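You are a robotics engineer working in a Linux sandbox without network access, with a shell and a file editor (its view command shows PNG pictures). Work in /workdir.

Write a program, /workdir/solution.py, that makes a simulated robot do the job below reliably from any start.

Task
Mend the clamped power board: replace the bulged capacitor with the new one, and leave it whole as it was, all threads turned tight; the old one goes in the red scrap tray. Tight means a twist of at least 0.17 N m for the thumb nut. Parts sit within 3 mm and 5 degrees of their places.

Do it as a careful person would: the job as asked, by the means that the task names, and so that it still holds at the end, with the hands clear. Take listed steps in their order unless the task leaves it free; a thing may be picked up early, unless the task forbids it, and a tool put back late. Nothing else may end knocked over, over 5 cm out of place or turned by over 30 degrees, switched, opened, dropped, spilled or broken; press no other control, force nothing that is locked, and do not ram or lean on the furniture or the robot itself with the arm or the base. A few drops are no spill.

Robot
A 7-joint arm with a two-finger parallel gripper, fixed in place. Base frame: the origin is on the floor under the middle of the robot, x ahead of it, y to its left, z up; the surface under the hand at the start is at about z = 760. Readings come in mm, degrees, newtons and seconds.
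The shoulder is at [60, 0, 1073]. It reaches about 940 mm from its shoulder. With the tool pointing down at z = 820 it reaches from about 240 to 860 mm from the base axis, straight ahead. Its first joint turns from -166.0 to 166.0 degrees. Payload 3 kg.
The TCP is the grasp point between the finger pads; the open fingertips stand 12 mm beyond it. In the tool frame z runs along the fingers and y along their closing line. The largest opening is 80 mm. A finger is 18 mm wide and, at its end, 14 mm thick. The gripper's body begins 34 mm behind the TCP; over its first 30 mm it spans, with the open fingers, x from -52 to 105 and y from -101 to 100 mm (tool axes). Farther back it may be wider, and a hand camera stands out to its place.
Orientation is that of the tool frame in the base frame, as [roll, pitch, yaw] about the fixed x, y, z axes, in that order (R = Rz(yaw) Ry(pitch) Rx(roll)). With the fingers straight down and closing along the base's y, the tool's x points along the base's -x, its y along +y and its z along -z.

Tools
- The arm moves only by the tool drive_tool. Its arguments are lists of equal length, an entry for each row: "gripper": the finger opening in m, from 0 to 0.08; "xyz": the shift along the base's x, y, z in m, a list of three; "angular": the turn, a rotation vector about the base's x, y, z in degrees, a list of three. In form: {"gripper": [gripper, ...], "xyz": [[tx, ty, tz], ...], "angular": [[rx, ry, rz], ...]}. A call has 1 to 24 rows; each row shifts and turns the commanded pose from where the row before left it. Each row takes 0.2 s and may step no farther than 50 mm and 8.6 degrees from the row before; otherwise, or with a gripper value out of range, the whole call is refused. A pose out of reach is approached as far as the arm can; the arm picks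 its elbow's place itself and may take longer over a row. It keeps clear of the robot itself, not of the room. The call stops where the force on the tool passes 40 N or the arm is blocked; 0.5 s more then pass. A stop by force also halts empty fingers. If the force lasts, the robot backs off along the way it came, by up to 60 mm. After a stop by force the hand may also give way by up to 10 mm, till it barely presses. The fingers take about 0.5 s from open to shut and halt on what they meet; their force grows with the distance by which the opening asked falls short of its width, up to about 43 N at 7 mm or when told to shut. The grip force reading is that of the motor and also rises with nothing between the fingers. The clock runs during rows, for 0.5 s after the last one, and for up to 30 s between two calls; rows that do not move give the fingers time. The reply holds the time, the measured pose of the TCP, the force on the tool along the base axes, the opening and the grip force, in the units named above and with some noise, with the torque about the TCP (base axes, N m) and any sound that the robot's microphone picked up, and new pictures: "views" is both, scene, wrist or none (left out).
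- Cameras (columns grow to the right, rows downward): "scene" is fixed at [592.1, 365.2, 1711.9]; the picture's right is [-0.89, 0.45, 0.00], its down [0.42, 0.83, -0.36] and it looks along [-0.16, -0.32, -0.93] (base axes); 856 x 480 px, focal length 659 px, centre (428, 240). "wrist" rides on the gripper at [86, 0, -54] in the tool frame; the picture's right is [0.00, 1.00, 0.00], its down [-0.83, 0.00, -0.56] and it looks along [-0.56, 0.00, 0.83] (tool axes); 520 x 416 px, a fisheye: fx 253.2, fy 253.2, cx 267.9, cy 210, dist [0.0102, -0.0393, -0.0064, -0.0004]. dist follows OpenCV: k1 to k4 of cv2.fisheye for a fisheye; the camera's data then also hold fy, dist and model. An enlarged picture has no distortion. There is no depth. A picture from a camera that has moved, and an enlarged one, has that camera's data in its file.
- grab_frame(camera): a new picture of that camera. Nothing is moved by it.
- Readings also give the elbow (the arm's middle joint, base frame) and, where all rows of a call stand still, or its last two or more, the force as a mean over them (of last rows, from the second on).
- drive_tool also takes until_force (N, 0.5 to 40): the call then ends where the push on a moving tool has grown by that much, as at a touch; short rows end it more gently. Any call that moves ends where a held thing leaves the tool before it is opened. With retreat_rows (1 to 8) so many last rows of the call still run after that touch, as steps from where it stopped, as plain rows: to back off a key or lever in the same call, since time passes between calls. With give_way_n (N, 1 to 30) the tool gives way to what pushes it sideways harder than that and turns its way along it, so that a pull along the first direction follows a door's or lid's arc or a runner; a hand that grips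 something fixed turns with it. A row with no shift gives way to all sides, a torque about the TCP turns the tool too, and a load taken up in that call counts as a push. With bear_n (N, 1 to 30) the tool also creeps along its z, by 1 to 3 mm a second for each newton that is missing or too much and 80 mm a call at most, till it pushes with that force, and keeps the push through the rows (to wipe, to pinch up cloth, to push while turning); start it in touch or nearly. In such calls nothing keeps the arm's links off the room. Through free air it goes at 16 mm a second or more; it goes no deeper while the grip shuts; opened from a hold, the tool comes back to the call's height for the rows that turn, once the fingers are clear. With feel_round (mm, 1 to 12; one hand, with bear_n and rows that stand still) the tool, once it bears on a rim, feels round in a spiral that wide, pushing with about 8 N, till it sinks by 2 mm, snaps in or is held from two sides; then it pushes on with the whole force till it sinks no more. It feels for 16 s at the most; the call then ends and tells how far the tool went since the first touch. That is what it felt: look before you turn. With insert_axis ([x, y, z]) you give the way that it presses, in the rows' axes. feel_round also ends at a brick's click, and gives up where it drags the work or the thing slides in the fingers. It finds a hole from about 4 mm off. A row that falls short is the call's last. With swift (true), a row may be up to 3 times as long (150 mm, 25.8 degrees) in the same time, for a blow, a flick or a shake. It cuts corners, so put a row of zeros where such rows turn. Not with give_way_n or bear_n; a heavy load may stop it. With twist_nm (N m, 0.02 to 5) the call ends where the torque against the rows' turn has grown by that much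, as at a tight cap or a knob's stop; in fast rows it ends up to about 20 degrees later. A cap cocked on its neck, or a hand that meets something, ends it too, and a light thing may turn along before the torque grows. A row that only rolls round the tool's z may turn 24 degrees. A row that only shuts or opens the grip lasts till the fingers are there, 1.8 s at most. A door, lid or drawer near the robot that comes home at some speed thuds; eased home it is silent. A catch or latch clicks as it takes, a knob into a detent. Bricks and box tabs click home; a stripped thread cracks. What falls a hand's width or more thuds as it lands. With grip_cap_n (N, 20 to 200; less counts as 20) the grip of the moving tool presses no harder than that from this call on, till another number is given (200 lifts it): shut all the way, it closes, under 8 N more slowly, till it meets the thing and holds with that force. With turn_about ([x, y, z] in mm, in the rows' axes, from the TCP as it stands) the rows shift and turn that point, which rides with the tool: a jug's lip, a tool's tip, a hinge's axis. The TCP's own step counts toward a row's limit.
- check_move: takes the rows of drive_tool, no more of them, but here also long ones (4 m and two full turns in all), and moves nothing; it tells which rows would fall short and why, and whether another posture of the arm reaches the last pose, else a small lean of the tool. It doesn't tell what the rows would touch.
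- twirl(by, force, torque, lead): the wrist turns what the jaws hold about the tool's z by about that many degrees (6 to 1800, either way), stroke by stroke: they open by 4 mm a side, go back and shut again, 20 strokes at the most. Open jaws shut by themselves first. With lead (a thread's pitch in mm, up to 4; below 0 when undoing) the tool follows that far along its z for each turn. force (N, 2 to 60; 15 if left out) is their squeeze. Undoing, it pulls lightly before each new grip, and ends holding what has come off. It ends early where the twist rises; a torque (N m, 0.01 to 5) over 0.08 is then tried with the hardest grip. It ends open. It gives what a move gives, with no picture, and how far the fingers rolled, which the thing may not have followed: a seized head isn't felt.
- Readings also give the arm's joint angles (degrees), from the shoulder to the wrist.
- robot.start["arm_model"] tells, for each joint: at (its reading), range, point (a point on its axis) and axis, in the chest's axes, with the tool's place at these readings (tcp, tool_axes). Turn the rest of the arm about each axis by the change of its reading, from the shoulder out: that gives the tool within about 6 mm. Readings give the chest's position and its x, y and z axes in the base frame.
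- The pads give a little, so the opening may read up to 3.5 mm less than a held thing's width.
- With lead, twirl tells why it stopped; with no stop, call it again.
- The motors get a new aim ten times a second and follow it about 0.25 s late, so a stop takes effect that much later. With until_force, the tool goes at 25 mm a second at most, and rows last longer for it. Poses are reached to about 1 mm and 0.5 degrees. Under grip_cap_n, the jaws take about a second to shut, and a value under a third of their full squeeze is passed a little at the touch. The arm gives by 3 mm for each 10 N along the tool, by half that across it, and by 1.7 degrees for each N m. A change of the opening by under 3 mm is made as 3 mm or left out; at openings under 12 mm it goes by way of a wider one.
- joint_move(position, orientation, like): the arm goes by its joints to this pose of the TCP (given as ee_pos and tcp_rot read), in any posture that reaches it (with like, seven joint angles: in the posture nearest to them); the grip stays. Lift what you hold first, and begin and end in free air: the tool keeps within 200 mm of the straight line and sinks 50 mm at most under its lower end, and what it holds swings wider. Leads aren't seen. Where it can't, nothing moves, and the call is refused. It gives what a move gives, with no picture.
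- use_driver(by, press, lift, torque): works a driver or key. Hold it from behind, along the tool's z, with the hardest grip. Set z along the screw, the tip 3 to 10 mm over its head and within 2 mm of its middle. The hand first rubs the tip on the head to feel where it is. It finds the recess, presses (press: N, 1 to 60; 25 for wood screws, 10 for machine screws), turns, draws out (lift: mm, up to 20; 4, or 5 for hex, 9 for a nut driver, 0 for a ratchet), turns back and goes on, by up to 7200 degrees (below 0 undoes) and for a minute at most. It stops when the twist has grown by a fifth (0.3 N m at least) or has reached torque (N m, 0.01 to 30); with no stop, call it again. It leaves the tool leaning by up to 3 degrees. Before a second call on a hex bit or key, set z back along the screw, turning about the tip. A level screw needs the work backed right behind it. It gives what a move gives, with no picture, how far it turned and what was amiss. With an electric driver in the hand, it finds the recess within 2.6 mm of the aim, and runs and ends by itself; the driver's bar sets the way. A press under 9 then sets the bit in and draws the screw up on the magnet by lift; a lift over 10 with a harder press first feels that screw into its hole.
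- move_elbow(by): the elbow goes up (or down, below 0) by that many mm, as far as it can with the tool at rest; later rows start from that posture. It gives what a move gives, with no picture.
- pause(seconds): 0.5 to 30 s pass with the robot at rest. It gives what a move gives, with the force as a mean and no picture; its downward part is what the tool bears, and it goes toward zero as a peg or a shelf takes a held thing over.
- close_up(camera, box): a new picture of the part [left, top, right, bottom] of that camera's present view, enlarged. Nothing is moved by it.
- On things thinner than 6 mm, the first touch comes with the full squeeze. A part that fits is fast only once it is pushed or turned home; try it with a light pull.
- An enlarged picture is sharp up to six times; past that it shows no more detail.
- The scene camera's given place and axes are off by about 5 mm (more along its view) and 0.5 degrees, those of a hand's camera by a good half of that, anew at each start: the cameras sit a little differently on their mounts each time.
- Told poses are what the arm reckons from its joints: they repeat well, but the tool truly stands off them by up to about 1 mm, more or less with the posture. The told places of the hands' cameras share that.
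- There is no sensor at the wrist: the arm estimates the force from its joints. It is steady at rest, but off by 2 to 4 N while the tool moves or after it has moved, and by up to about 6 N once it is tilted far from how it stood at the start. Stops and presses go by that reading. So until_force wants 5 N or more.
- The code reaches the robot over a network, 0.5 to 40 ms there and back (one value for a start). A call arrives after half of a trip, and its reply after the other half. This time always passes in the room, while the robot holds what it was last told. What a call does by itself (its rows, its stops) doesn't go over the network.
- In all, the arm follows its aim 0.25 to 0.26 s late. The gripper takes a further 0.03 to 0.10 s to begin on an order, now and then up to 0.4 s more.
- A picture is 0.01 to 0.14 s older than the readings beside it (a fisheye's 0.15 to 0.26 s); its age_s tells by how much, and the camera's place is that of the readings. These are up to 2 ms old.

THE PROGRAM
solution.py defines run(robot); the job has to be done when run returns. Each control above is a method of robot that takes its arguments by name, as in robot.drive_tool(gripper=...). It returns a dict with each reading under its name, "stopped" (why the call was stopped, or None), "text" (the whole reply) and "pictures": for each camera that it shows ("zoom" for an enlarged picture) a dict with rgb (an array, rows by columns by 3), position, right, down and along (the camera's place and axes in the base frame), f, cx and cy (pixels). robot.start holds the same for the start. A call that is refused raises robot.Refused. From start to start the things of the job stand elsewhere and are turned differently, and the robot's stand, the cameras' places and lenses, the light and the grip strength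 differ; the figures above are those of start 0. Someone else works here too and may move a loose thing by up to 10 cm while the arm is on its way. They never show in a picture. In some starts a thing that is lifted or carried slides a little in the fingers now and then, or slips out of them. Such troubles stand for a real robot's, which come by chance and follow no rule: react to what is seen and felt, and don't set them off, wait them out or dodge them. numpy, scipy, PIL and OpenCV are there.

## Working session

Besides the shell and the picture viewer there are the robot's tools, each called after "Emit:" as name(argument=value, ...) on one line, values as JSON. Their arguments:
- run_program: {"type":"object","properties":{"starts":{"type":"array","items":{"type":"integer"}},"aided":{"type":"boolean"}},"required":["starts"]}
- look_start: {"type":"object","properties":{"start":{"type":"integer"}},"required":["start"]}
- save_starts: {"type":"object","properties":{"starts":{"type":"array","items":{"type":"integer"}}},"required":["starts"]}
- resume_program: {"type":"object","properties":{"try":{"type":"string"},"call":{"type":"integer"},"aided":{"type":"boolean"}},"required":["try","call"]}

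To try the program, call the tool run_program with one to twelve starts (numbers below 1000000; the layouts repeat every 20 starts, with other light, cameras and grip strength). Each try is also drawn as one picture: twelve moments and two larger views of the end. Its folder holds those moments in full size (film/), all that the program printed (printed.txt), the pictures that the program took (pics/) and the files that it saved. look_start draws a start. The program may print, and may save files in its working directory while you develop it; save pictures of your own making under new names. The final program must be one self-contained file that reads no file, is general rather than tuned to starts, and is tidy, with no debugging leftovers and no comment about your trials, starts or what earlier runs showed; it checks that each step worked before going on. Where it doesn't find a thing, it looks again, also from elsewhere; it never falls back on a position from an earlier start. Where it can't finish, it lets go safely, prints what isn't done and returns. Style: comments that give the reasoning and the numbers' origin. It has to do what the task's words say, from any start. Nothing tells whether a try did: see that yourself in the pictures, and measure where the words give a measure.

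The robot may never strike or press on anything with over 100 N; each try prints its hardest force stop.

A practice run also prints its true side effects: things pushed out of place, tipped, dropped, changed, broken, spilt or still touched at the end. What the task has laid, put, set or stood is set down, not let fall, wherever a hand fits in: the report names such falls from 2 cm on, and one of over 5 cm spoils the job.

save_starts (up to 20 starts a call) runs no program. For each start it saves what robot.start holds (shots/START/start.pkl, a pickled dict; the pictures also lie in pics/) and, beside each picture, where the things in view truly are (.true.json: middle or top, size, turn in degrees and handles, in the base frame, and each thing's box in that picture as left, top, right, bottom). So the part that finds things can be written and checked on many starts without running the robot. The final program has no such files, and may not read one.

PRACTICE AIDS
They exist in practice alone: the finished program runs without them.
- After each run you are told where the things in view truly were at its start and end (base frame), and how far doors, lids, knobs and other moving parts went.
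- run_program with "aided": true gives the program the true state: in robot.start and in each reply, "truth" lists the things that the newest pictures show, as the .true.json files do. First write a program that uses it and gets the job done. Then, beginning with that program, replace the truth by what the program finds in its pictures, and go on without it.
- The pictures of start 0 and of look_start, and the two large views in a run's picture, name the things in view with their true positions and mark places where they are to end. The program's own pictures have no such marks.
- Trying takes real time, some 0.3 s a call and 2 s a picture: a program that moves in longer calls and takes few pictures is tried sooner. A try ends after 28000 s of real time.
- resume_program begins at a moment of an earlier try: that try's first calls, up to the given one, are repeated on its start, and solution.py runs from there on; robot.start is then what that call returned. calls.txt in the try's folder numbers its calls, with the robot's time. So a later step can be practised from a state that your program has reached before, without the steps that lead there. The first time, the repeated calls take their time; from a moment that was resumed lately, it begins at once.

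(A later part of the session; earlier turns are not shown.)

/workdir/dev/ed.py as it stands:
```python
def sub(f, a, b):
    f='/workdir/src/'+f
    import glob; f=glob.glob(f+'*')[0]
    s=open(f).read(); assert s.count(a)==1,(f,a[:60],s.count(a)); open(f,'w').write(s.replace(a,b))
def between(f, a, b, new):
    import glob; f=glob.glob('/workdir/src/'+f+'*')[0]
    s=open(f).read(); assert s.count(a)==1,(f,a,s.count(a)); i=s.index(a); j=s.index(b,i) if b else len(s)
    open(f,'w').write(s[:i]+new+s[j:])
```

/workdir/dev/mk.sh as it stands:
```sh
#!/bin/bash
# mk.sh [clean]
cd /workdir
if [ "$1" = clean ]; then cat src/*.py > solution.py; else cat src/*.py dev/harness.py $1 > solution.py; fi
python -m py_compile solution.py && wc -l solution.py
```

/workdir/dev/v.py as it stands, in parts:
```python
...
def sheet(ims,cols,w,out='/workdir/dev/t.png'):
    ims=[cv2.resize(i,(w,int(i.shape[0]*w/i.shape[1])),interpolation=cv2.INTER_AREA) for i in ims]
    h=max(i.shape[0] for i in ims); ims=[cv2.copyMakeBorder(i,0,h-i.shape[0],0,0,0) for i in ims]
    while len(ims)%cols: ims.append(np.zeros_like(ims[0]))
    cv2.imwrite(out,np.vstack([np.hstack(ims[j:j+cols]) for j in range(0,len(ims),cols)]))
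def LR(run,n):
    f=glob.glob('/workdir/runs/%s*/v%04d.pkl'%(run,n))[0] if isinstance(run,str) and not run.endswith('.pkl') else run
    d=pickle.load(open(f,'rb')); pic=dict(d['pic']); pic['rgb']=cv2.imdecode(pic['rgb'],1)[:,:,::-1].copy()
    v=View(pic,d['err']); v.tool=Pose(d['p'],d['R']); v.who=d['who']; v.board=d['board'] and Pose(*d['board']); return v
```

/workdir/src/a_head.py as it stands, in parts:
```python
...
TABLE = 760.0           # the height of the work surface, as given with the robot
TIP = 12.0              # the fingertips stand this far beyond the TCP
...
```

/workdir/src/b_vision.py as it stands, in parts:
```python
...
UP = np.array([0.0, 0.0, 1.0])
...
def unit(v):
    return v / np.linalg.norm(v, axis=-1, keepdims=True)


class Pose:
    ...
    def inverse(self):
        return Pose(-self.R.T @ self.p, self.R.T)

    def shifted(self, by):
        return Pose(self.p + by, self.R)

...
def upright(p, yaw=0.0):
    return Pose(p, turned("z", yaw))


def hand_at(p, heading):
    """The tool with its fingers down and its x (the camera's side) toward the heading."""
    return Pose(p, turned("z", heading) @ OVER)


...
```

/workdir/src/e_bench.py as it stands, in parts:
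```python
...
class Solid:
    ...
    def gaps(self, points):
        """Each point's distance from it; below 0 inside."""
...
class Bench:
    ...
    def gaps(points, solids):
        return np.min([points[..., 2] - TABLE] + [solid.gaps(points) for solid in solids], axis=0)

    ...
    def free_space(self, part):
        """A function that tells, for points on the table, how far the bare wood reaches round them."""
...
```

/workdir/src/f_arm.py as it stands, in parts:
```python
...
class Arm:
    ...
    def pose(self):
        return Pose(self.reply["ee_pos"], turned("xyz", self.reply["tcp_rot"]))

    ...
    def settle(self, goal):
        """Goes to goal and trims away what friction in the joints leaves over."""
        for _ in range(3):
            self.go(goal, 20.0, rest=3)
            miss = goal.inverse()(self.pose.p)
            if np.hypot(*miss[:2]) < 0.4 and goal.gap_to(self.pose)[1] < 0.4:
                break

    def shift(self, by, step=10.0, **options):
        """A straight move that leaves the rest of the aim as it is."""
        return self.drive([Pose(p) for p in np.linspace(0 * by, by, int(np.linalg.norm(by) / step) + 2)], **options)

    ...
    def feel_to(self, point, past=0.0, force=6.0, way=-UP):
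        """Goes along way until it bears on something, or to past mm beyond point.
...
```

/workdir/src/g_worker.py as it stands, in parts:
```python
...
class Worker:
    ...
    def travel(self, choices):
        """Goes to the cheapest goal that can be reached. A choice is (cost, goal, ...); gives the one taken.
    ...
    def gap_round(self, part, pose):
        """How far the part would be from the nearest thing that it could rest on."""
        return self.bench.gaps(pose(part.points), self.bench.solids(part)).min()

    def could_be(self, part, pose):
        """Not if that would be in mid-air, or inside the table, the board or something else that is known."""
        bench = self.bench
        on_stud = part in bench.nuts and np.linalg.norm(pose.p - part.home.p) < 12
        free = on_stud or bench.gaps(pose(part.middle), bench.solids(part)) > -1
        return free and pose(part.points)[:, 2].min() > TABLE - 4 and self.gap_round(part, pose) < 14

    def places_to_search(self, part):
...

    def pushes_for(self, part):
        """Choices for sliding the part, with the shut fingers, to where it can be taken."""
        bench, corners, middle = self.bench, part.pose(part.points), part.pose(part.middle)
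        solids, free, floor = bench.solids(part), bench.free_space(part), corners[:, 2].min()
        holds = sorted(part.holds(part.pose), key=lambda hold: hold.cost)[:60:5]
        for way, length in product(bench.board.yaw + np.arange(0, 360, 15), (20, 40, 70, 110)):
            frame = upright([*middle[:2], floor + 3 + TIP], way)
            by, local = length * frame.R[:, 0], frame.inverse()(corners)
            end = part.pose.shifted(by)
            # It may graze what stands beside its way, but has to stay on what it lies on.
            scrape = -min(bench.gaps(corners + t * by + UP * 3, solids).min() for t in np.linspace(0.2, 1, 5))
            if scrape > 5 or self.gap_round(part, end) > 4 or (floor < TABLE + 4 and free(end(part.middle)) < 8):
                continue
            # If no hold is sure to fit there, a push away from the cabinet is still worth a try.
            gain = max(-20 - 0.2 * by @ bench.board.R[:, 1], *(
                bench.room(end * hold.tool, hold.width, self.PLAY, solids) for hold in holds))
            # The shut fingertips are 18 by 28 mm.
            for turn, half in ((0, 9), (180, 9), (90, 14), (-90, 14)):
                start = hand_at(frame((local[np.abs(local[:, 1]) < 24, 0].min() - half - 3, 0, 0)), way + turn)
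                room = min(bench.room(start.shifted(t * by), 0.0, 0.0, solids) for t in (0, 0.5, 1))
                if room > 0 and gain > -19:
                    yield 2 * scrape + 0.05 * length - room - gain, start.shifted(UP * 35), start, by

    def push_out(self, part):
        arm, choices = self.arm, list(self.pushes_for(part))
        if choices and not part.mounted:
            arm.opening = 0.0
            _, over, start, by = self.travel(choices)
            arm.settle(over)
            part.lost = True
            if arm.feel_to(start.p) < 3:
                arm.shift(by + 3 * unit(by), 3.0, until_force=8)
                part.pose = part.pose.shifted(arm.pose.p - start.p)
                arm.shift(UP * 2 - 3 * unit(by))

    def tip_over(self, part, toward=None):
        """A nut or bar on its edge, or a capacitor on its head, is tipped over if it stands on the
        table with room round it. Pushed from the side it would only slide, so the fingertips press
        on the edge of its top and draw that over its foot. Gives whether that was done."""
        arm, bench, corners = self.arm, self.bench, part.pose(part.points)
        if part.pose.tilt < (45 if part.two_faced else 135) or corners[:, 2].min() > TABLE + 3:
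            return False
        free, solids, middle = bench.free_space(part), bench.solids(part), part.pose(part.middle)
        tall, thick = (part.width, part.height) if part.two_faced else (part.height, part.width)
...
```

```bash
cd /workdir; grep -n "TRUTH hold-down bar\|>> find bar" runs/050_start97/log.txt | tail -12 | cut -c1-130; cat > /tmp/t.py <<'E'
exec(open('/workdir/dev/v.py').read())
import re
t=open('/workdir/runs/050_start97/log.txt').read()
fs=re.findall(r'FIT  bar_shape \[([\d, ]+)\]',t); print(fs)
ns=[int(x) for f in fs for x in f.split(',')]
g=[n for n in ns if LR('050_start97',n).data['rgb'].shape[1]==520]
print(g)
sheet([LR('050_start97',n).data['rgb'][:,:,::-1] for n in (g[0],g[1],g[-2],g[-1])],4,400)
E
python /tmp/t.py
```

```text
431:      TRUTH hold-down bar(-159 -95 4|0 t180)
441:    >> find bar (-159.3 -95.0 8.0|0.2 r0.1 p0.0) mid [-159.27  -94.98    4.03] cpu 0.6
455:      TRUTH hold-down bar(-159 -95 26|0 t180)
458:      TRUTH hold-down bar(-159 -95 105|0 t180)
460:      TRUTH hold-down bar(1 0 104|0 t180)
462:      TRUTH hold-down bar(0 0 105|0 t180)
469:      TRUTH hold-down bar(0 0 99|0 t180)
477:      TRUTH hold-down bar(1 0 90|0 t180)
479:      TRUTH hold-down bar(0 -1 90|-1 t180)
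481:      TRUTH hold-down bar(0 0 90|0 t180)
483:      TRUTH hold-down bar(0 1 70|0 t180)
491:    >> find bar (-0.2 0.4 74.3|0.0 r0.4 p0.2) mid [-0.25  0.47 70.27] cpu 0.7
['167', '316', '321', '337, 341, 345', '350', '371', '376', '388', '393', '406']
[167, 316, 321, 337, 341, 345, 350, 371, 376, 388, 393, 406]
```

View /workdir/dev/t.png

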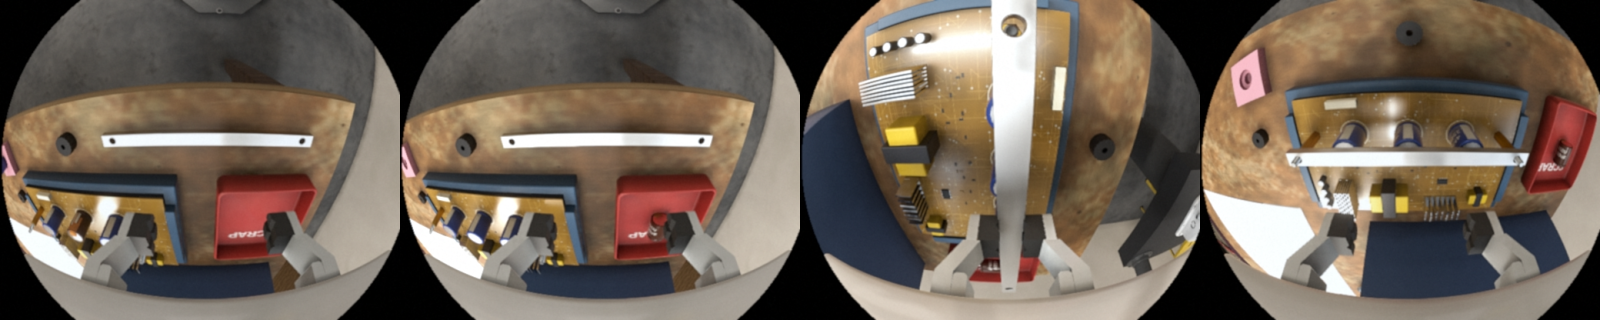

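```bash
cd /workdir; dev/mk.sh clean && cp solution.py dev/sol_060.py; dev/mk.sh dev/x_drop.py
```

```text
1737 solution.py
1881 solution.py
```

Emit:
run_program(starts=[2002,2004,2006,2009,2011,2014,2016,2019], aided=true)

```text
start 2002: the program ran to its end; ended at 1200 s after 434 calls; force stops 0; side effects: none; picture: runs/061_start2002/film.png
truly, at the start (base frame, mm): hold-down bar middle [587.0, 205.0, 830.0], turned -45.0 degrees; new capacitor middle [781.0, 34.0, 785.0], turned -30.0 degrees; thumb nut middle [520.0, 272.0, 841.0], turned -45.0 degrees; thumb nut middle [653.0, 139.0, 841.0], turned -45.0 degrees; bulged capacitor middle [587.0, 205.0, 806.0], turned -45.0 degrees; scrap top [442.0, 378.0, 764.0], turned -45.0 degrees; red scrap tray middle [442.0, 378.0, 775.0], turned -45.0 degrees; small drawer marked SALVAGE middle [608.0, 540.0, 967.0], slid to 0.0 (shut 0.0, open 110.0); small parts cabinet middle [682.0, 456.0, 884.0], turned 135.0 degrees
truly, at the end (base frame, mm): hold-down bar middle [587.0, 205.0, 830.0], turned -45.0 degrees; new capacitor middle [587.0, 205.0, 806.0], turned -45.0 degrees; thumb nut middle [520.0, 272.0, 841.0], turned 22.0 degrees; thumb nut middle [653.0, 139.0, 841.0], turned 110.0 degrees; bulged capacitor middle [426.0, 365.0, 776.0], turned -45.0 degrees; scrap top [442.0, 378.0, 764.0], turned -45.0 degrees; red scrap tray middle [442.0, 378.0, 775.0], turned -45.0 degrees; small drawer marked SALVAGE middle [608.0, 540.0, 967.0], slid to 0.0 (shut 0.0, open 110.0); small parts cabinet middle [682.0, 456.0, 884.0], turned 135.0 degrees
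truly, parts that move: small drawer marked SALVAGE slides from 0 (shut) to 110 (open) mm: 0 at the start, 0 to 0 on the way, 0 at the end
The board is mended.

start 2004: the program ran to its end; ended at 1394 s after 499 calls; force stops 0; side effects: none; picture: runs/061_start2004/film.png
truly, at the start (base frame, mm): hold-down bar middle [410.0, -170.0, 830.0], turned -90.0 degrees; new capacitor middle [428.0, -414.0, 785.0], turned -68.0 degrees; thumb nut middle [410.0, -76.0, 841.0], turned -90.0 degrees; thumb nut middle [410.0, -264.0, 841.0], turned -90.0 degrees; bulged capacitor middle [410.0, -170.0, 806.0], turned -90.0 degrees; scrap top [430.0, 55.0, 764.0], turned -90.0 degrees; small parts cabinet middle [655.0, -60.0, 884.0], turned 90.0 degrees; red scrap tray middle [430.0, 55.0, 775.0], turned -90.0 degrees
truly, at the end (base frame, mm): hold-down bar middle [410.0, -169.0, 830.0], turned -90.0 degrees; new capacitor middle [410.0, -170.0, 806.0], turned -90.0 degrees; thumb nut middle [410.0, -76.0, 841.0], turned -112.0 degrees; thumb nut middle [410.0, -264.0, 841.0], turned -68.0 degrees; bulged capacitor middle [432.0, 59.0, 776.0], turned -96.0 degrees; scrap top [430.0, 56.0, 764.0], turned -90.0 degrees; red scrap tray middle [430.0, 56.0, 775.0], turned -90.0 degrees; small parts cabinet middle [655.0, -60.0, 884.0], turned 90.0 degrees
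Trying again: the bar slipped out of the fingers.
Trying again: the bulged capacitor slipped out of the fingers.
The board is mended.

start 2006: the program ran to its end; ended at 1385 s after 506 calls; force stops 0; side effects: none; picture: runs/061_start2006/film.png
truly, at the start (base frame, mm): hold-down bar middle [410.0, 240.0, 830.0], turned -45.0 degrees; new capacitor middle [559.0, 41.0, 785.0], turned -41.0 degrees; thumb nut middle [344.0, 307.0, 841.0], turned -45.0 degrees; thumb nut middle [477.0, 174.0, 841.0], turned -45.0 degrees; bulged capacitor middle [410.0, 240.0, 806.0], turned -45.0 degrees; scrap top [265.0, 414.0, 764.0], turned -45.0 degrees; capacitor holder middle [559.0, 41.0, 768.0], turned -41.0 degrees; small drawer marked RESISTORS middle [590.0, 417.0, 967.0], slid to 0.0 (shut 0.0, open 110.0); small drawer marked FEET middle [511.0, 497.0, 967.0], slid to 0.0 (shut 0.0, open 110.0)
truly, at the end (base frame, mm): hold-down bar middle [410.0, 240.0, 830.0], turned -45.0 degrees; new capacitor middle [410.0, 240.0, 806.0], turned -45.0 degrees; thumb nut middle [344.0, 307.0, 841.0], turned 114.0 degrees; thumb nut middle [477.0, 174.0, 841.0], turned -160.0 degrees; bulged capacitor middle [252.0, 399.0, 776.0], turned -45.0 degrees; scrap top [265.0, 414.0, 764.0], turned -45.0 degrees; red scrap tray middle [265.0, 414.0, 775.0], turned -45.0 degrees; small drawer marked SALVAGE middle [431.0, 576.0, 967.0], slid to 0.0 (shut 0.0, open 110.0); small drawer marked FEET middle [511.0, 497.0, 967.0], slid to 0.0 (shut 0.0, open 110.0); small parts cabinet middle [506.0, 491.0, 884.0], turned 135.0 degrees; small drawer marked RESISTORS middle [590.0, 417.0, 967.0], slid to 0.0 (shut 0.0, open 110.0)
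truly, parts that move: small drawer marked RESISTORS slides from 0 (shut) to 110 (open) mm: 0 at the start, 0 to 0 on the way, 0 at the end; small drawer marked FEET slides from 0 (shut) to 110 (open) mm: 0 at the start, 0 to 0 on the way, 0 at the end; small drawer marked SALVAGE slides from 0 (shut) to 110 (open) mm: 0 at the start, 0 to 0 on the way, 0 at the end
Trying again: the bar slipped out of the fingers.
Trying again: the thumb nut isn't where it was a moment ago.
The board is mended.

start 2009: the program ran to its end; ended at 2024 s after 721 calls; force stops 0; side effects: none; picture: runs/061_start2009/film.png
truly, at the start (base frame, mm): hold-down bar middle [552.0, 170.0, 830.0], turned -45.0 degrees; new capacitor middle [757.0, 26.0, 785.0], turned -67.0 degrees; thumb nut middle [485.0, 236.0, 841.0], turned -45.0 degrees; thumb nut middle [618.0, 103.0, 841.0], turned -45.0 degrees; bulged capacitor middle [552.0, 170.0, 806.0], turned -45.0 degrees; scrap top [407.0, 343.0, 764.0], turned -45.0 degrees; red scrap tray middle [407.0, 343.0, 775.0], turned -45.0 degrees
truly, at the end (base frame, mm): hold-down bar middle [582.0, 3.0, 764.0], turned -45.0 degrees; new capacitor middle [616.0, 135.0, 802.0], turned 171.0 degrees; thumb nut middle [385.0, 201.0, 767.0], turned 91.0 degrees; thumb nut middle [669.0, 2.0, 767.0], turned 45.0 degrees; bulged capacitor middle [394.0, 326.0, 776.0], turned -45.0 degrees; scrap top [407.0, 343.0, 764.0], turned -45.0 degrees; capacitor holder middle [756.0, 25.0, 768.0], turned -67.0 degrees; small parts cabinet middle [647.0, 421.0, 884.0], turned 135.0 degrees; red scrap tray middle [407.0, 343.0, 775.0], turned -45.0 degrees
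Trying again: the new capacitor slipped out of the fingers.
Trying again: there was no room for the fingers at the new capacitor.
Trying again: there was no room for the fingers at the new capacitor.
Trying again: there was no room for the fingers at the new capacitor.
Trying again: there was no room for the fingers at the new capacitor.
Trying again: there was no room for the fingers at the new capacitor.
Stopped: there was no room for the fingers at the new capacitor. Not done: fit the new capacitor; put the bar back; tighten the first nut; tighten the second nut; see that the bulged capacitor is still in the tray.

start 2011: the program ran to its end; ended at 1556 s after 608 calls; force stops 0; side effects: none; picture: runs/061_start2011/film.png
truly, at the start (base frame, mm): hold-down bar middle [410.0, -220.0, 830.0], turned -90.0 degrees; new capacitor middle [369.0, -445.0, 785.0], turned -67.0 degrees; thumb nut middle [410.0, -126.0, 841.0], turned -90.0 degrees; thumb nut middle [410.0, -314.0, 841.0], turned -90.0 degrees; bulged capacitor middle [410.0, -220.0, 806.0], turned -90.0 degrees; scrap top [430.0, 5.0, 764.0], turned -90.0 degrees; capacitor holder middle [369.0, -445.0, 768.0], turned -67.0 degrees
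truly, at the end (base frame, mm): hold-down bar middle [410.0, -220.0, 830.0], turned -90.0 degrees; new capacitor middle [410.0, -220.0, 806.0], turned -90.0 degrees; thumb nut middle [410.0, -126.0, 841.0], turned 18.0 degrees; thumb nut middle [410.0, -314.0, 841.0], turned -87.0 degrees; bulged capacitor middle [401.0, 5.0, 776.0], turned -90.0 degrees; scrap top [430.0, 5.0, 764.0], turned -90.0 degrees; red scrap tray middle [430.0, 5.0, 775.0], turned -90.0 degrees; small parts cabinet middle [655.0, -110.0, 884.0], turned 90.0 degrees
Trying again: the thumb nut slipped out of the fingers.
Trying again: the thumb nut slipped out of the fingers.
Trying again: the bar isn't where it was a moment ago.
Trying again: the thumb nut slipped out of the fingers.
The board is mended.

start 2014: the program ran to its end; ended at 1814 s after 706 calls; force stops 0; side effects: rc worn was dropped, not set down; picture: runs/061_start2014/film.png
truly, at the start (base frame, mm): hold-down bar middle [410.0, -170.0, 830.0], turned -90.0 degrees; new capacitor middle [433.0, -356.0, 785.0], turned -103.0 degrees; thumb nut middle [410.0, -76.0, 841.0], turned -90.0 degrees; thumb nut middle [410.0, -264.0, 841.0], turned -90.0 degrees; bulged capacitor middle [410.0, -170.0, 806.0], turned -90.0 degrees; scrap top [430.0, 55.0, 764.0], turned -90.0 degrees; capacitor holder middle [433.0, -356.0, 768.0], turned -103.0 degrees; small parts cabinet middle [655.0, -60.0, 884.0], turned 90.0 degrees; red scrap tray middle [430.0, 55.0, 775.0], turned -90.0 degrees
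truly, at the end (base frame, mm): hold-down bar middle [411.0, -170.0, 830.0], turned -90.0 degrees; new capacitor middle [410.0, -170.0, 806.0], turned -90.0 degrees; thumb nut middle [410.0, -76.0, 841.0], turned -111.0 degrees; thumb nut middle [410.0, -264.0, 841.0], turned -151.0 degrees; bulged capacitor middle [434.0, 56.0, 776.0], turned 38.0 degrees; scrap top [430.0, 55.0, 764.0], turned -90.0 degrees; red scrap tray middle [430.0, 55.0, 775.0], turned -90.0 degrees; small parts cabinet middle [655.0, -60.0, 884.0], turned 90.0 degrees
Trying again: the bulged capacitor slipped out of the fingers.
Trying again: the bar slipped out of the fingers.
Trying again: the thumb nut slipped out of the fingers.
The board is mended.

start 2016: the program ran to its end; ended at 2028 s after 844 calls; force stops 0; side effects: none; picture: runs/061_start2016/film.png
truly, at the start (base frame, mm): hold-down bar middle [622.0, 170.0, 830.0], turned -45.0 degrees; new capacitor middle [857.0, 50.0, 785.0], turned -38.0 degrees; thumb nut middle [556.0, 236.0, 841.0], turned -45.0 degrees; thumb nut middle [689.0, 103.0, 841.0], turned -45.0 degrees; bulged capacitor middle [622.0, 170.0, 806.0], turned -45.0 degrees; scrap top [477.0, 343.0, 764.0], turned -45.0 degrees; red scrap tray middle [477.0, 343.0, 775.0], turned -45.0 degrees
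truly, at the end (base frame, mm): hold-down bar middle [622.0, 170.0, 830.0], turned -45.0 degrees; new capacitor middle [622.0, 170.0, 806.0], turned -45.0 degrees; thumb nut middle [556.0, 236.0, 841.0], turned 113.0 degrees; thumb nut middle [689.0, 103.0, 841.0], turned 2.0 degrees; bulged capacitor middle [463.0, 325.0, 776.0], turned -45.0 degrees; scrap top [477.0, 343.0, 764.0], turned -45.0 degrees; red scrap tray middle [477.0, 343.0, 775.0], turned -45.0 degrees; small parts cabinet middle [718.0, 421.0, 884.0], turned 135.0 degrees
Trying again: the new capacitor slipped out of the fingers.
Trying again: the new capacitor slipped out of the fingers.
Trying again: the new capacitor slipped out of the fingers.
Trying again: the new capacitor isn't where it was a moment ago.
Trying again: the new capacitor slipped out of the fingers.
Trying again: the new capacitor isn't where it was a moment ago.
Trying again: the fingers missed the new capacitor.
Trying again: the new capacitor isn't where it was a moment ago.
The board is mended.

start 2019: the program ran to its end; ended at 3878 s after 1215 calls; force stops 0; side effects: rc new on the floor; picture: runs/061_start2019/film.png
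truly, at the start (base frame, mm): hold-down bar middle [460.0, -270.0, 830.0], turned -90.0 degrees; new capacitor middle [496.0, -473.0, 785.0], turned -91.0 degrees; thumb nut middle [460.0, -176.0, 841.0], turned -90.0 degrees; thumb nut middle [460.0, -364.0, 841.0], turned -90.0 degrees; bulged capacitor middle [460.0, -270.0, 806.0], turned -90.0 degrees; scrap top [480.0, -45.0, 764.0], turned -90.0 degrees
truly, at the end (base frame, mm): hold-down bar middle [354.0, -430.0, 764.0], turned -90.0 degrees; new capacitor middle [-390.0, -582.0, 12.0], turned 64.0 degrees; thumb nut middle [364.0, -130.0, 767.0], turned -21.0 degrees; thumb nut middle [408.0, -451.0, 767.0], turned -48.0 degrees; bulged capacitor middle [457.0, -46.0, 776.0], turned -90.0 degrees; scrap top [480.0, -45.0, 764.0], turned -90.0 degrees; small parts cabinet middle [705.0, -160.0, 884.0], turned 90.0 degrees; red scrap tray middle [480.0, -45.0, 775.0], turned -90.0 degrees; capacitor holder middle [496.0, -473.0, 768.0], turned -91.0 degrees
Trying again: the thumb nut slipped out of the fingers.
Trying again: the new capacitor slipped out of the fingers.
Trying again: there was no room for the fingers at the new capacitor.
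Trying again: the new capacitor isn't to be found.
Trying again: there was no room for the fingers at the new capacitor.
Trying again: there was no room for the fingers at the new capacitor.
Trying again: there was no room for the fingers at the new capacitor.
Trying again: there was no room for the fingers at the new capacitor.
Stopped: there was no room for the fingers at the new capacitor. Not done: fit the new capacitor; put the bar back; tighten the first nut; tighten the second nut; see that the bulged capacitor is still in the tray.
```

```bash
cd /workdir; s(){ sed -n "/$2/,\$p" runs/061_start$1/log.txt | grep "INJECT\|TROUBLE\|>> tip\|>> find\|>> take\|>> park\|TRUTH $3\|STEP\|push_out\|release<set\|feel_to<set" | awk '/TRUTH/{l=$0; next} {if(l) print l; l=""; print}' | sed 's/cpu.*//; s/ tool .*\] \[/ [/; s/ w [0-9.]* [0-9.]* q7.* g[0-9]*//' | cut -c1-150 | tr -s ' ' | head -$4; }; echo == 2009; s 2009 "INJECT drop new" new 9; echo == 2014; s 2014 "STEP bulged" bulged 22; echo == 2019; s 2019 "INJECT drop new" new 12
```

```text
== 2009
INJECT drop new capacitor (92.4 16.2 130.3|-8.3 r0.1 p-0.0) w 0.0
!!! TROUBLE the new capacitor slipped out of the fingers
 TRUTH new capacitor(70 22 42|-144 t90)
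 >> find new capacitor (58.4 37.3 43.5|tilt 87 z->125.1 x->125.1) mid [70.16 20.54 42.42] 
 >> tip_over False 
!!! TROUBLE there was no room for the fingers at the new capacitor
 >> find new capacitor (57.8 37.0 43.6|tilt 87 z->126.6 x->126.6) mid [69.98 20.61 42.47] 
 >> tip_over False 
!!! TROUBLE there was no room for the fingers at the new capacitor
== 2014
==== STEP bulged capacitor scrap after call 155
 TRUTH bulged capacit(-1 0 68|0 t0)
 >> take bulged capacitor fitting w25.0 [0. 0. 0.] 
 TRUTH bulged capacit(-1 0 121|0 t0)
INJECT drop bulged capacitor (-150.0 15.4 163.9|-60.0 r0.1 p-0.3) w 0.0
!!! TROUBLE the bulged capacitor slipped out of the fingers
 TRUTH bulged capacit(-228 17 16|128 t90)
 >> find bulged capacitor (-211.9 28.6 16.6|tilt 89 z->38.0 x->38.0) mid [-228.04 15.95 16.36] 
 TRUTH bulged capacit(-227 16 39|128 t90)
 >> take bulged capacitor moving w25.0 [ 0. -90. 0.] 
 TRUTH bulged capacit(-227 24 36|127 t91)
237 t731 shift<feel_to<set_down<scrap (-227.1 23.3 21.4|37.5 r-0.2 p0.1) F [-0.1, 1.9, -0.4] stopped in row 11: the force on the tool changed by as m
 TRUTH bulged capacit(-227 24 17|127 t91)
238 t732 grip<release<set_down<scrap (-227.1 23.2 21.4|37.6 r-0.2 p0.1) F [0.1, 1.6, -1.3] 
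 TRUTH bulged capacit(-227 24 16|128 t90)
239 t733 grip<release<set_down<scrap (-227.1 23.2 21.3|37.6 r-0.2 p0.2) F [0.1, 1.7, -1.4] 
240 t734 shift<release<set_down<scrap (-227.4 23.5 50.8|37.6 r-0.2 p0.2) F [0.6, 2.9, -0.6] 
 >> find bulged capacitor (-209.9 35.2 15.7|tilt 90 z->37.6 x->-142.4) mid [-226.13 22.74 15.77] 
==== STEP new capacitor plug_in after call 245
 >> find new capacitor (185.8 22.5 45.8|-14.0 r0.1 p-0.0) mid [185.78 22.53 25.33] 
 >> tip_over False 
 >> take new capacitor fitting w25.0 [0. 0. 0.] 
== 2019
```

```bash
cd /workdir; for f in runs/0[3-6]*/log.txt; do if grep -q "TROUBLE the bulged capacitor slipped" $f; then echo "$(basename $(dirname $f)) inj$(grep -c 'INJECT drop bulged' $f) $(sed -n '/TROUBLE the bulged capacitor slipped/,$p' $f | grep -m1 '>> find bulged' | sed 's/.*mid//; s/cpu.*//') last $(grep 'TRUTH bulged' $f | tail -1 | sed 's/.*capacit//')"; fi; done | tr -s ' '; sed -n '/TROUBLE the new capacitor slipped/,$p' runs/061_start2019/log.txt | grep ">> find\|TRUTH new" | head -8 | cut -c1-140;  grep -B6 -m1 "TROUBLE the new capacitor slipped" runs/061_start2019/log.txt | cut -c1-200
```

```text
035_start102 inj0 [ -2.53 -30.8 41.64] last (-225 25 16|-5 t90)
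036_start12 inj1 [ 42.89 -23.37 48.61] last (43 -24 48|70 t109)
037_start12 inj1 last (-410 -173 -748|161 t90)
037_start18 inj1 [-50.06 46.03 41.05] last (-224 22 16|179 t90)
037_start20 inj0 [-10.49 23.11 42.8 ] last (-226 23 16|3 t90)
047_start20 inj1 [-146.99 -4.35 13.64] last (-146 -1 12|-6 t90)
047_start217 inj1 [-61. 54.12 40.75] last (-224 29 16|169 t90)
050_start17 inj1 [-98.36 40.27 41.17] last (-225 22 16|-153 t90)
050_start20 inj1 [-161.95 -36.65 13. ] last (-228 24 12|-4 t90)
050_start41 inj1 [ 4.58 -3.74 41.29] last (-225 24 16|115 t90)
050_start42 inj1 [-256.18 12.72 24.18] last (-257 12 24|-111 t180)
050_start97 inj1 [ -5.34 -31.04 41.09] last (-226 30 16|-1 t90)
051_start20 inj1 [-160.01 -64.89 12.37] last (-231 26 16|167 t90)
051_start45 inj1 [-151.73 -25.68 12.38] last (-150 -27 12|34 t90)
056_start42 inj1 [-151.08 -34.05 13.63] last (-229 23 16|-5 t90)
056_start45 inj1 [-144.68 18.77 12.91] last (-233 22 16|-90 t90)
058_start1060 inj0 [60.41 35.11 40.66] last (-224 22 16|-43 t90)
061_start2004 inj1 [-154.42 -0.42 13.17] last (-230 22 16|-6 t90)
061_start2014 inj1 [-228.04 15.95 16.36] last (-227 24 16|128 t90)
      TRUTH new capacitor(300 -843 -748|-26 t90)
      TRUTH new capacitor(312 -849 -748|154 t90)
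    >> find new capacitor (-20.5 86.1 54.1|tilt 93 z->0.5 x->-179.5) mid [-40.94  85.89  55.24] cpu 131.6
    >> find new capacitor (-60.0 86.3 54.5|tilt 89 z->180.0 x->180.0) mid [-39.48  86.31  54.18] cpu 53.1
    >> find new capacitor (62.5 72.5 43.4|tilt 90 z->-3.3 x->-3.3) mid [42.02 73.72 43.33] cpu 218.1
    >> find new capacitor (62.3 77.2 43.5|tilt 92 z->-0.9 x->179.1) mid [41.79 77.5  44.24] cpu 47.1
    >> find new capacitor (27.4 75.0 51.7|tilt 96 z->-180.0 x->0.0) mid [47.76 75.03 53.84] cpu 56.6
    >> find new capacitor (-68.6 76.1 37.8|tilt 90 z->170.0 x->-10.0) mid [-48.4   72.59  37.9 ] cpu 225.2
      TRUTH new capacitor(203 36 26|-1 t0)
238 t824 shift<lift<take<fetch<plug_in (204.2 36.1 58.3|178.6 r0.2 p-0.1) F [0.2, -0.8, -0.8] w 23.9 43.2 q7 32.1 E+46 g183  
      TRUTH new capacitor(204 36 48|-1 t0)
    >> take new capacitor fitting w25.0 tool [  0.   0. -10.] [  0.   0. 180.] cpu 4.3
240 t825 shift<rise_to<travel<plug_in (203.9 35.8 130.8|178.6 r0.1 p-0.1) F [1.1, 2.0, 0.3] w 0.0 32.6 q7 34.1 E+44 g207  stopped in row 3: the held thing left the tool; the commanded pose is now the 
      TRUTH new capacitor(199 -88 25|-4 t16)
!!! TROUBLE the new capacitor slipped out of the fingers
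```

```bash
cd /workdir; cat > /tmp/e.py <<'E'
exec(open('dev/ed.py').read())
sub('g_','''        return free and pose(part.points)[:, 2].min() > TABLE - 4 and self.gap_round(part, pose) < 14
''','''        # The holder counts as solid, so a capacitor in its recess is 8 mm inside it.
        return free and pose(part.points)[:, 2].min() > TABLE - 4 and -9 < self.gap_round(part, pose) < 14
''')
between('g_','    def pushes_for(self, part):','    def tip_over(','''    def pushes_for(self, part):
        """Choices for moving the part, with the shut fingers, to where it can be taken.
        They push it from behind, or if there is no room there, press on its top and drag it."""
        bench, corners, middle = self.bench, part.pose(part.points), part.pose(part.middle)
        solids, free = bench.solids(part), bench.free_space(part)
        floor, top = corners[:, 2].min(), corners[:, 2].max()
        holds = sorted(part.holds(part.pose), key=lambda hold: hold.cost)[:60:5]
        for way, length in product(bench.board.yaw + np.arange(0, 360, 15), (20, 40, 70, 110)):
            frame = upright([*middle[:2], TIP], way)
            by, local = length * frame.R[:, 0], frame.inverse()(corners)
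            end, rear = part.pose.shifted(by), local[np.abs(local[:, 1]) < 24, 0].min()
            # It may graze what stands beside its way, but has to stay on what it lies on.
            scrape = -min(bench.gaps(corners + t * by + UP * 3, solids).min() for t in np.linspace(0.2, 1, 5))
            if scrape > 5 or self.gap_round(part, end) > 4 or (floor < TABLE + 4 and free(end(part.middle)) < 8):
                continue
            # If no hold is sure to fit there, a move away from the cabinet is still worth a try.
            gain = max(-20 - 0.2 * by @ bench.board.R[:, 1],
                       *(bench.room(end * hold.tool, hold.width, self.PLAY, solids) for hold in holds))
            # The shut fingertips are 18 by 28 mm.
            for turn, half in ((0, 9), (180, 9), (90, 14), (-90, 14)):
                for cost, x, z in [(0, rear - half - 3, floor + 3)] + [(12, 0, top - 2)] * (length <= 40):
                    start = hand_at(frame((x, 0, z)), way + turn)
                    room = min(bench.room(start.shifted(t * by), 0.0, 0.0, solids) for t in (0, 0.5, 1))
                    if room > 0 and gain > -19:
                        yield cost + 2 * scrape + 0.05 * length - room - gain, start.shifted(UP * 35), start, by

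    def push_out(self, part):
        arm, choices = self.arm, list(self.pushes_for(part))
        if choices and not part.mounted:
            arm.opening = 0.0
            _, over, start, by = self.travel(choices)
            arm.settle(over)
            part.lost = True
            if arm.feel_to(start.p, past=1.0) < 4:
                arm.shift(by + 3 * unit(by), 3.0, until_force=10)
                part.pose = part.pose.shifted(0.7 * (arm.pose.p - start.p))
                arm.shift(UP * 5 - 2 * unit(by))

''')
E
python /tmp/e.py; timeout 550 python dev/t_push.py cap 150; dev/mk.sh dev/x_drop.py
```

```text
cap share 0.8933333333333333 t 160
[[-142, 8, -80, 5], [-147, 54, 108, 7], [-26, 29, -68, 28], [148, 11, 134, 28], [80, -18, -3, 44], [-27, 29, -131, 62], [-84, 26, 165, 39], [152, 27, -42, 18], [-244, -24, 120, 100], [153, 23, 143, 23], [83, -67, -157, 20], [-196, -21, 75, 64], [93, 33, -32, 56], [18, 22, 80, 86], [60, 45, 139, 16], [-151, 43, 75, 5]]
1885 solution.py
```

Emit:
run_program(starts=[2009], aided=true)

```text
start 2009: the program ran to its end; ended at 1591 s after 621 calls; force stops 0; side effects: none; picture: runs/062_start2009/film.png
truly, at the start (base frame, mm): hold-down bar middle [552.0, 170.0, 830.0], turned -45.0 degrees; new capacitor middle [757.0, 26.0, 785.0], turned -67.0 degrees; thumb nut middle [485.0, 236.0, 841.0], turned -45.0 degrees; thumb nut middle [618.0, 103.0, 841.0], turned -45.0 degrees; bulged capacitor middle [552.0, 170.0, 806.0], turned -45.0 degrees; scrap top [407.0, 343.0, 764.0], turned -45.0 degrees; red scrap tray middle [407.0, 343.0, 775.0], turned -45.0 degrees
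truly, at the end (base frame, mm): hold-down bar middle [552.0, 170.0, 830.0], turned -45.0 degrees; new capacitor middle [552.0, 170.0, 806.0], turned -45.0 degrees; thumb nut middle [485.0, 236.0, 841.0], turned -98.0 degrees; thumb nut middle [618.0, 103.0, 841.0], turned -143.0 degrees; bulged capacitor middle [390.0, 329.0, 776.0], turned -45.0 degrees; scrap top [407.0, 343.0, 764.0], turned -45.0 degrees; red scrap tray middle [407.0, 343.0, 775.0], turned -45.0 degrees; small parts cabinet middle [647.0, 421.0, 884.0], turned 135.0 degrees
Trying again: the thumb nut slipped out of the fingers.
Trying again: the thumb nut slipped out of the fingers.
Trying again: the new capacitor slipped out of the fingers.
The board is mended.
```

```bash
cd /workdir; ls; wc -l src/*; cat dev/mk.sh; ls runs | tail -20
```

```text
__pycache__
dev
pics
runs
shots
solution.py
src
src_old_018
src_old_045
start0
   44 src/a_head.py
  255 src/b_vision.py
   90 src/c_shapes.py
  117 src/d_find.py
  240 src/e_bench.py
  196 src/f_arm.py
  471 src/g_worker.py
  328 src/h_job.py
 1741 total
#!/bin/bash
# mk.sh [clean]
cd /workdir
if [ "$1" = clean ]; then cat src/*.py > solution.py; else cat src/*.py dev/harness.py $1 > solution.py; fi
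python -m py_compile solution.py && wc -l solution.py
058_start1056
058_start1057
058_start1058
058_start1059
058_start1060
058_start1061
058_start1062
059_start1058
059_start1063
060_start1058
060_start1063
061_start2002
061_start2004
061_start2006
061_start2009
061_start2011
061_start2014
061_start2016
061_start2019
062_start2009
```

```bash
cd /workdir; cat src/a_head.py; cat dev/x_drop.py; cat dev/ed.py
```

```text
"""Mends the clamped power board.

The two thumb nuts are undone, the hold-down bar is lifted off, the bulged capacitor goes into
the red tray, the new one is pressed into its socket, and bar and nuts go back on.

The scene camera only tells roughly where the board is. All else is measured with the hand's
camera, by fitting the parts' outlines to its pictures. Its mount is calibrated on the nuts first.
Each part is looked at before it is taken and after it is put down. One that has slipped or has
been moved is searched for, picked up as it lies, and set right before it is used.

Lengths are in mm, angles in degrees, forces in N. The board's frame has its origin on the table
under the middle of the bar, x along the bar and y toward the board's tall parts. A part's frame
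has its origin in the middle of its top face, and z pointing out of that face.
"""

from collections import namedtuple
from itertools import product

import cv2
import numpy as np
from scipy.optimize import least_squares
from scipy.spatial.transform import Rotation

TABLE = 760.0           # the height of the work surface, as given with the robot
TIP = 12.0              # the fingertips stand this far beyond the TCP
WRIST = 210.0           # and the wrist joint this far behind it

# The sizes of the parts and their heights over the table, measured in close-up pictures.
STUD_X = 94.0           # the studs stand this far to each side of the board's origin
SOCKETS_X = (-52.0, 0.0, 52.0)
PCB_TOP, CAP_TOP, BAR_TOP, STUD_TOP, NUT_TOP = 30.0, 66.0, 74.0, 83.0, 88.0
NUT_HEIGHT, BAR_HEIGHT, CAP_HEIGHT, PIN_LENGTH = 14.0, 8.0, 36.0, 5.0
NUT_WIDTH, BAR_WIDTH, CAP_WIDTH, BAR_LENGTH = 24.0, 13.0, 25.0, 212.0
THREAD_LENGTH = 6.0     # a loose nut sits on its stud this far above its tight place
HOLDER_TOP, CAP_TOP_IN_HOLDER = 16.0, 46.0
TRAY_FLOOR, TRAY_RIM, TRAY_SIDES, HOLDER_SIDES = 4.0, 30.0, (110.0, 140.0), (60.0, 60.0)

# What else stands on and round the board, measured likewise: x from, to; y from, to; top.
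FIXTURES = [(-128, 128, -51, 121, PCB_TOP),                             # the board in its frame
            (-126, -115, -26, 94, 34), (115, 126, -26, 94, 34),         # clamps
            (-60, -20, 82, 100, 55), (60, 79, 56, 103, 55),             # heat sinks
            (-98, -73, 68, 92, 44), (-3, 41, 56, 95, 55),               # transformers
            (94, 103, 52, 99, 40), (45, 76, -37, -30, 38),              # small capacitors, connector
            (-290, 70, 165, 330, 250)]                                  # the parts cabinet

# ---- practice only: lets go of the held part in mid-carry to exercise the recovery
import zlib as _zl
_dr = dict(rng=None, part=None, left=None, seen=set(), n=0)
_P = {'thumb nut': 0.3, 'bar': 0.3, 'bulged capacitor': 0.3, 'new capacitor': 0.5}
_MAX = 3
def _hook(spy, k):
    j = _st['job']; part = j.arm.held
    if _dr['rng'] is None: _dr['rng'] = np.random.default_rng(_zl.crc32(spy.start['pictures']['scene']['rgb'].tobytes()))
    rng = _dr['rng']
    if part is not _dr['part']:
        _dr['part'], _dr['left'] = part, None
        key = (id(part), _st.get('step'))
        if part and key not in _dr['seen']:
            _dr['seen'].add(key)
            u, d = rng.random(), rng.uniform(15, 260)
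            if u < _P[part.name] and _dr['n'] < _MAX: _dr['left'] = d
    if part is None or _dr['left'] is None: return None
    cum = np.cumsum(np.linalg.norm(k['xyz'], axis=1) * 1000)
    if cum[-1] < _dr['left']: _dr['left'] -= cum[-1]; return None
    i = int(np.searchsorted(cum, _dr['left'])); _dr['left'] = None; _dr['n'] += 1
    n = min(i + 1, 20, len(cum)); g = (part.hold.width + 4) / 1000; z = [[0.0, 0.0, 0.0]]
    spy.r.drive_tool(gripper=[0.0] * (n - 1) + [g] * 3, xyz=k['xyz'][:n] + z * 2, angular=k['angular'][:n] + z * 2, views='none')
    r = spy.r.drive_tool(gripper=[0.0] * 3, xyz=z * 3, angular=z * 3, views='none'); _st['n'] += 2
    L('INJECT drop', part.name, _ps(Pose(r['ee_pos'], turned('xyz', r['tcp_rot'])), True), 'w', r['width'])
    return r
_st['hook'] = _hook
_w1 = Repair.work_on
def _work(s, part, *a):
    _st['step'] = _st.get('step', 0) + 1
    return _w1(s, part, *a)
Repair.work_on = _work
def sub(f, a, b):
    f='/workdir/src/'+f
    import glob; f=glob.glob(f+'*')[0]
    s=open(f).read(); assert s.count(a)==1,(f,a[:60],s.count(a)); open(f,'w').write(s.replace(a,b))
def between(f, a, b, new):
    import glob; f=glob.glob('/workdir/src/'+f+'*')[0]
    s=open(f).read(); assert s.count(a)==1,(f,a,s.count(a)); i=s.index(a); j=s.index(b,i) if b else len(s)
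    open(f,'w').write(s[:i]+new+s[j:])
```

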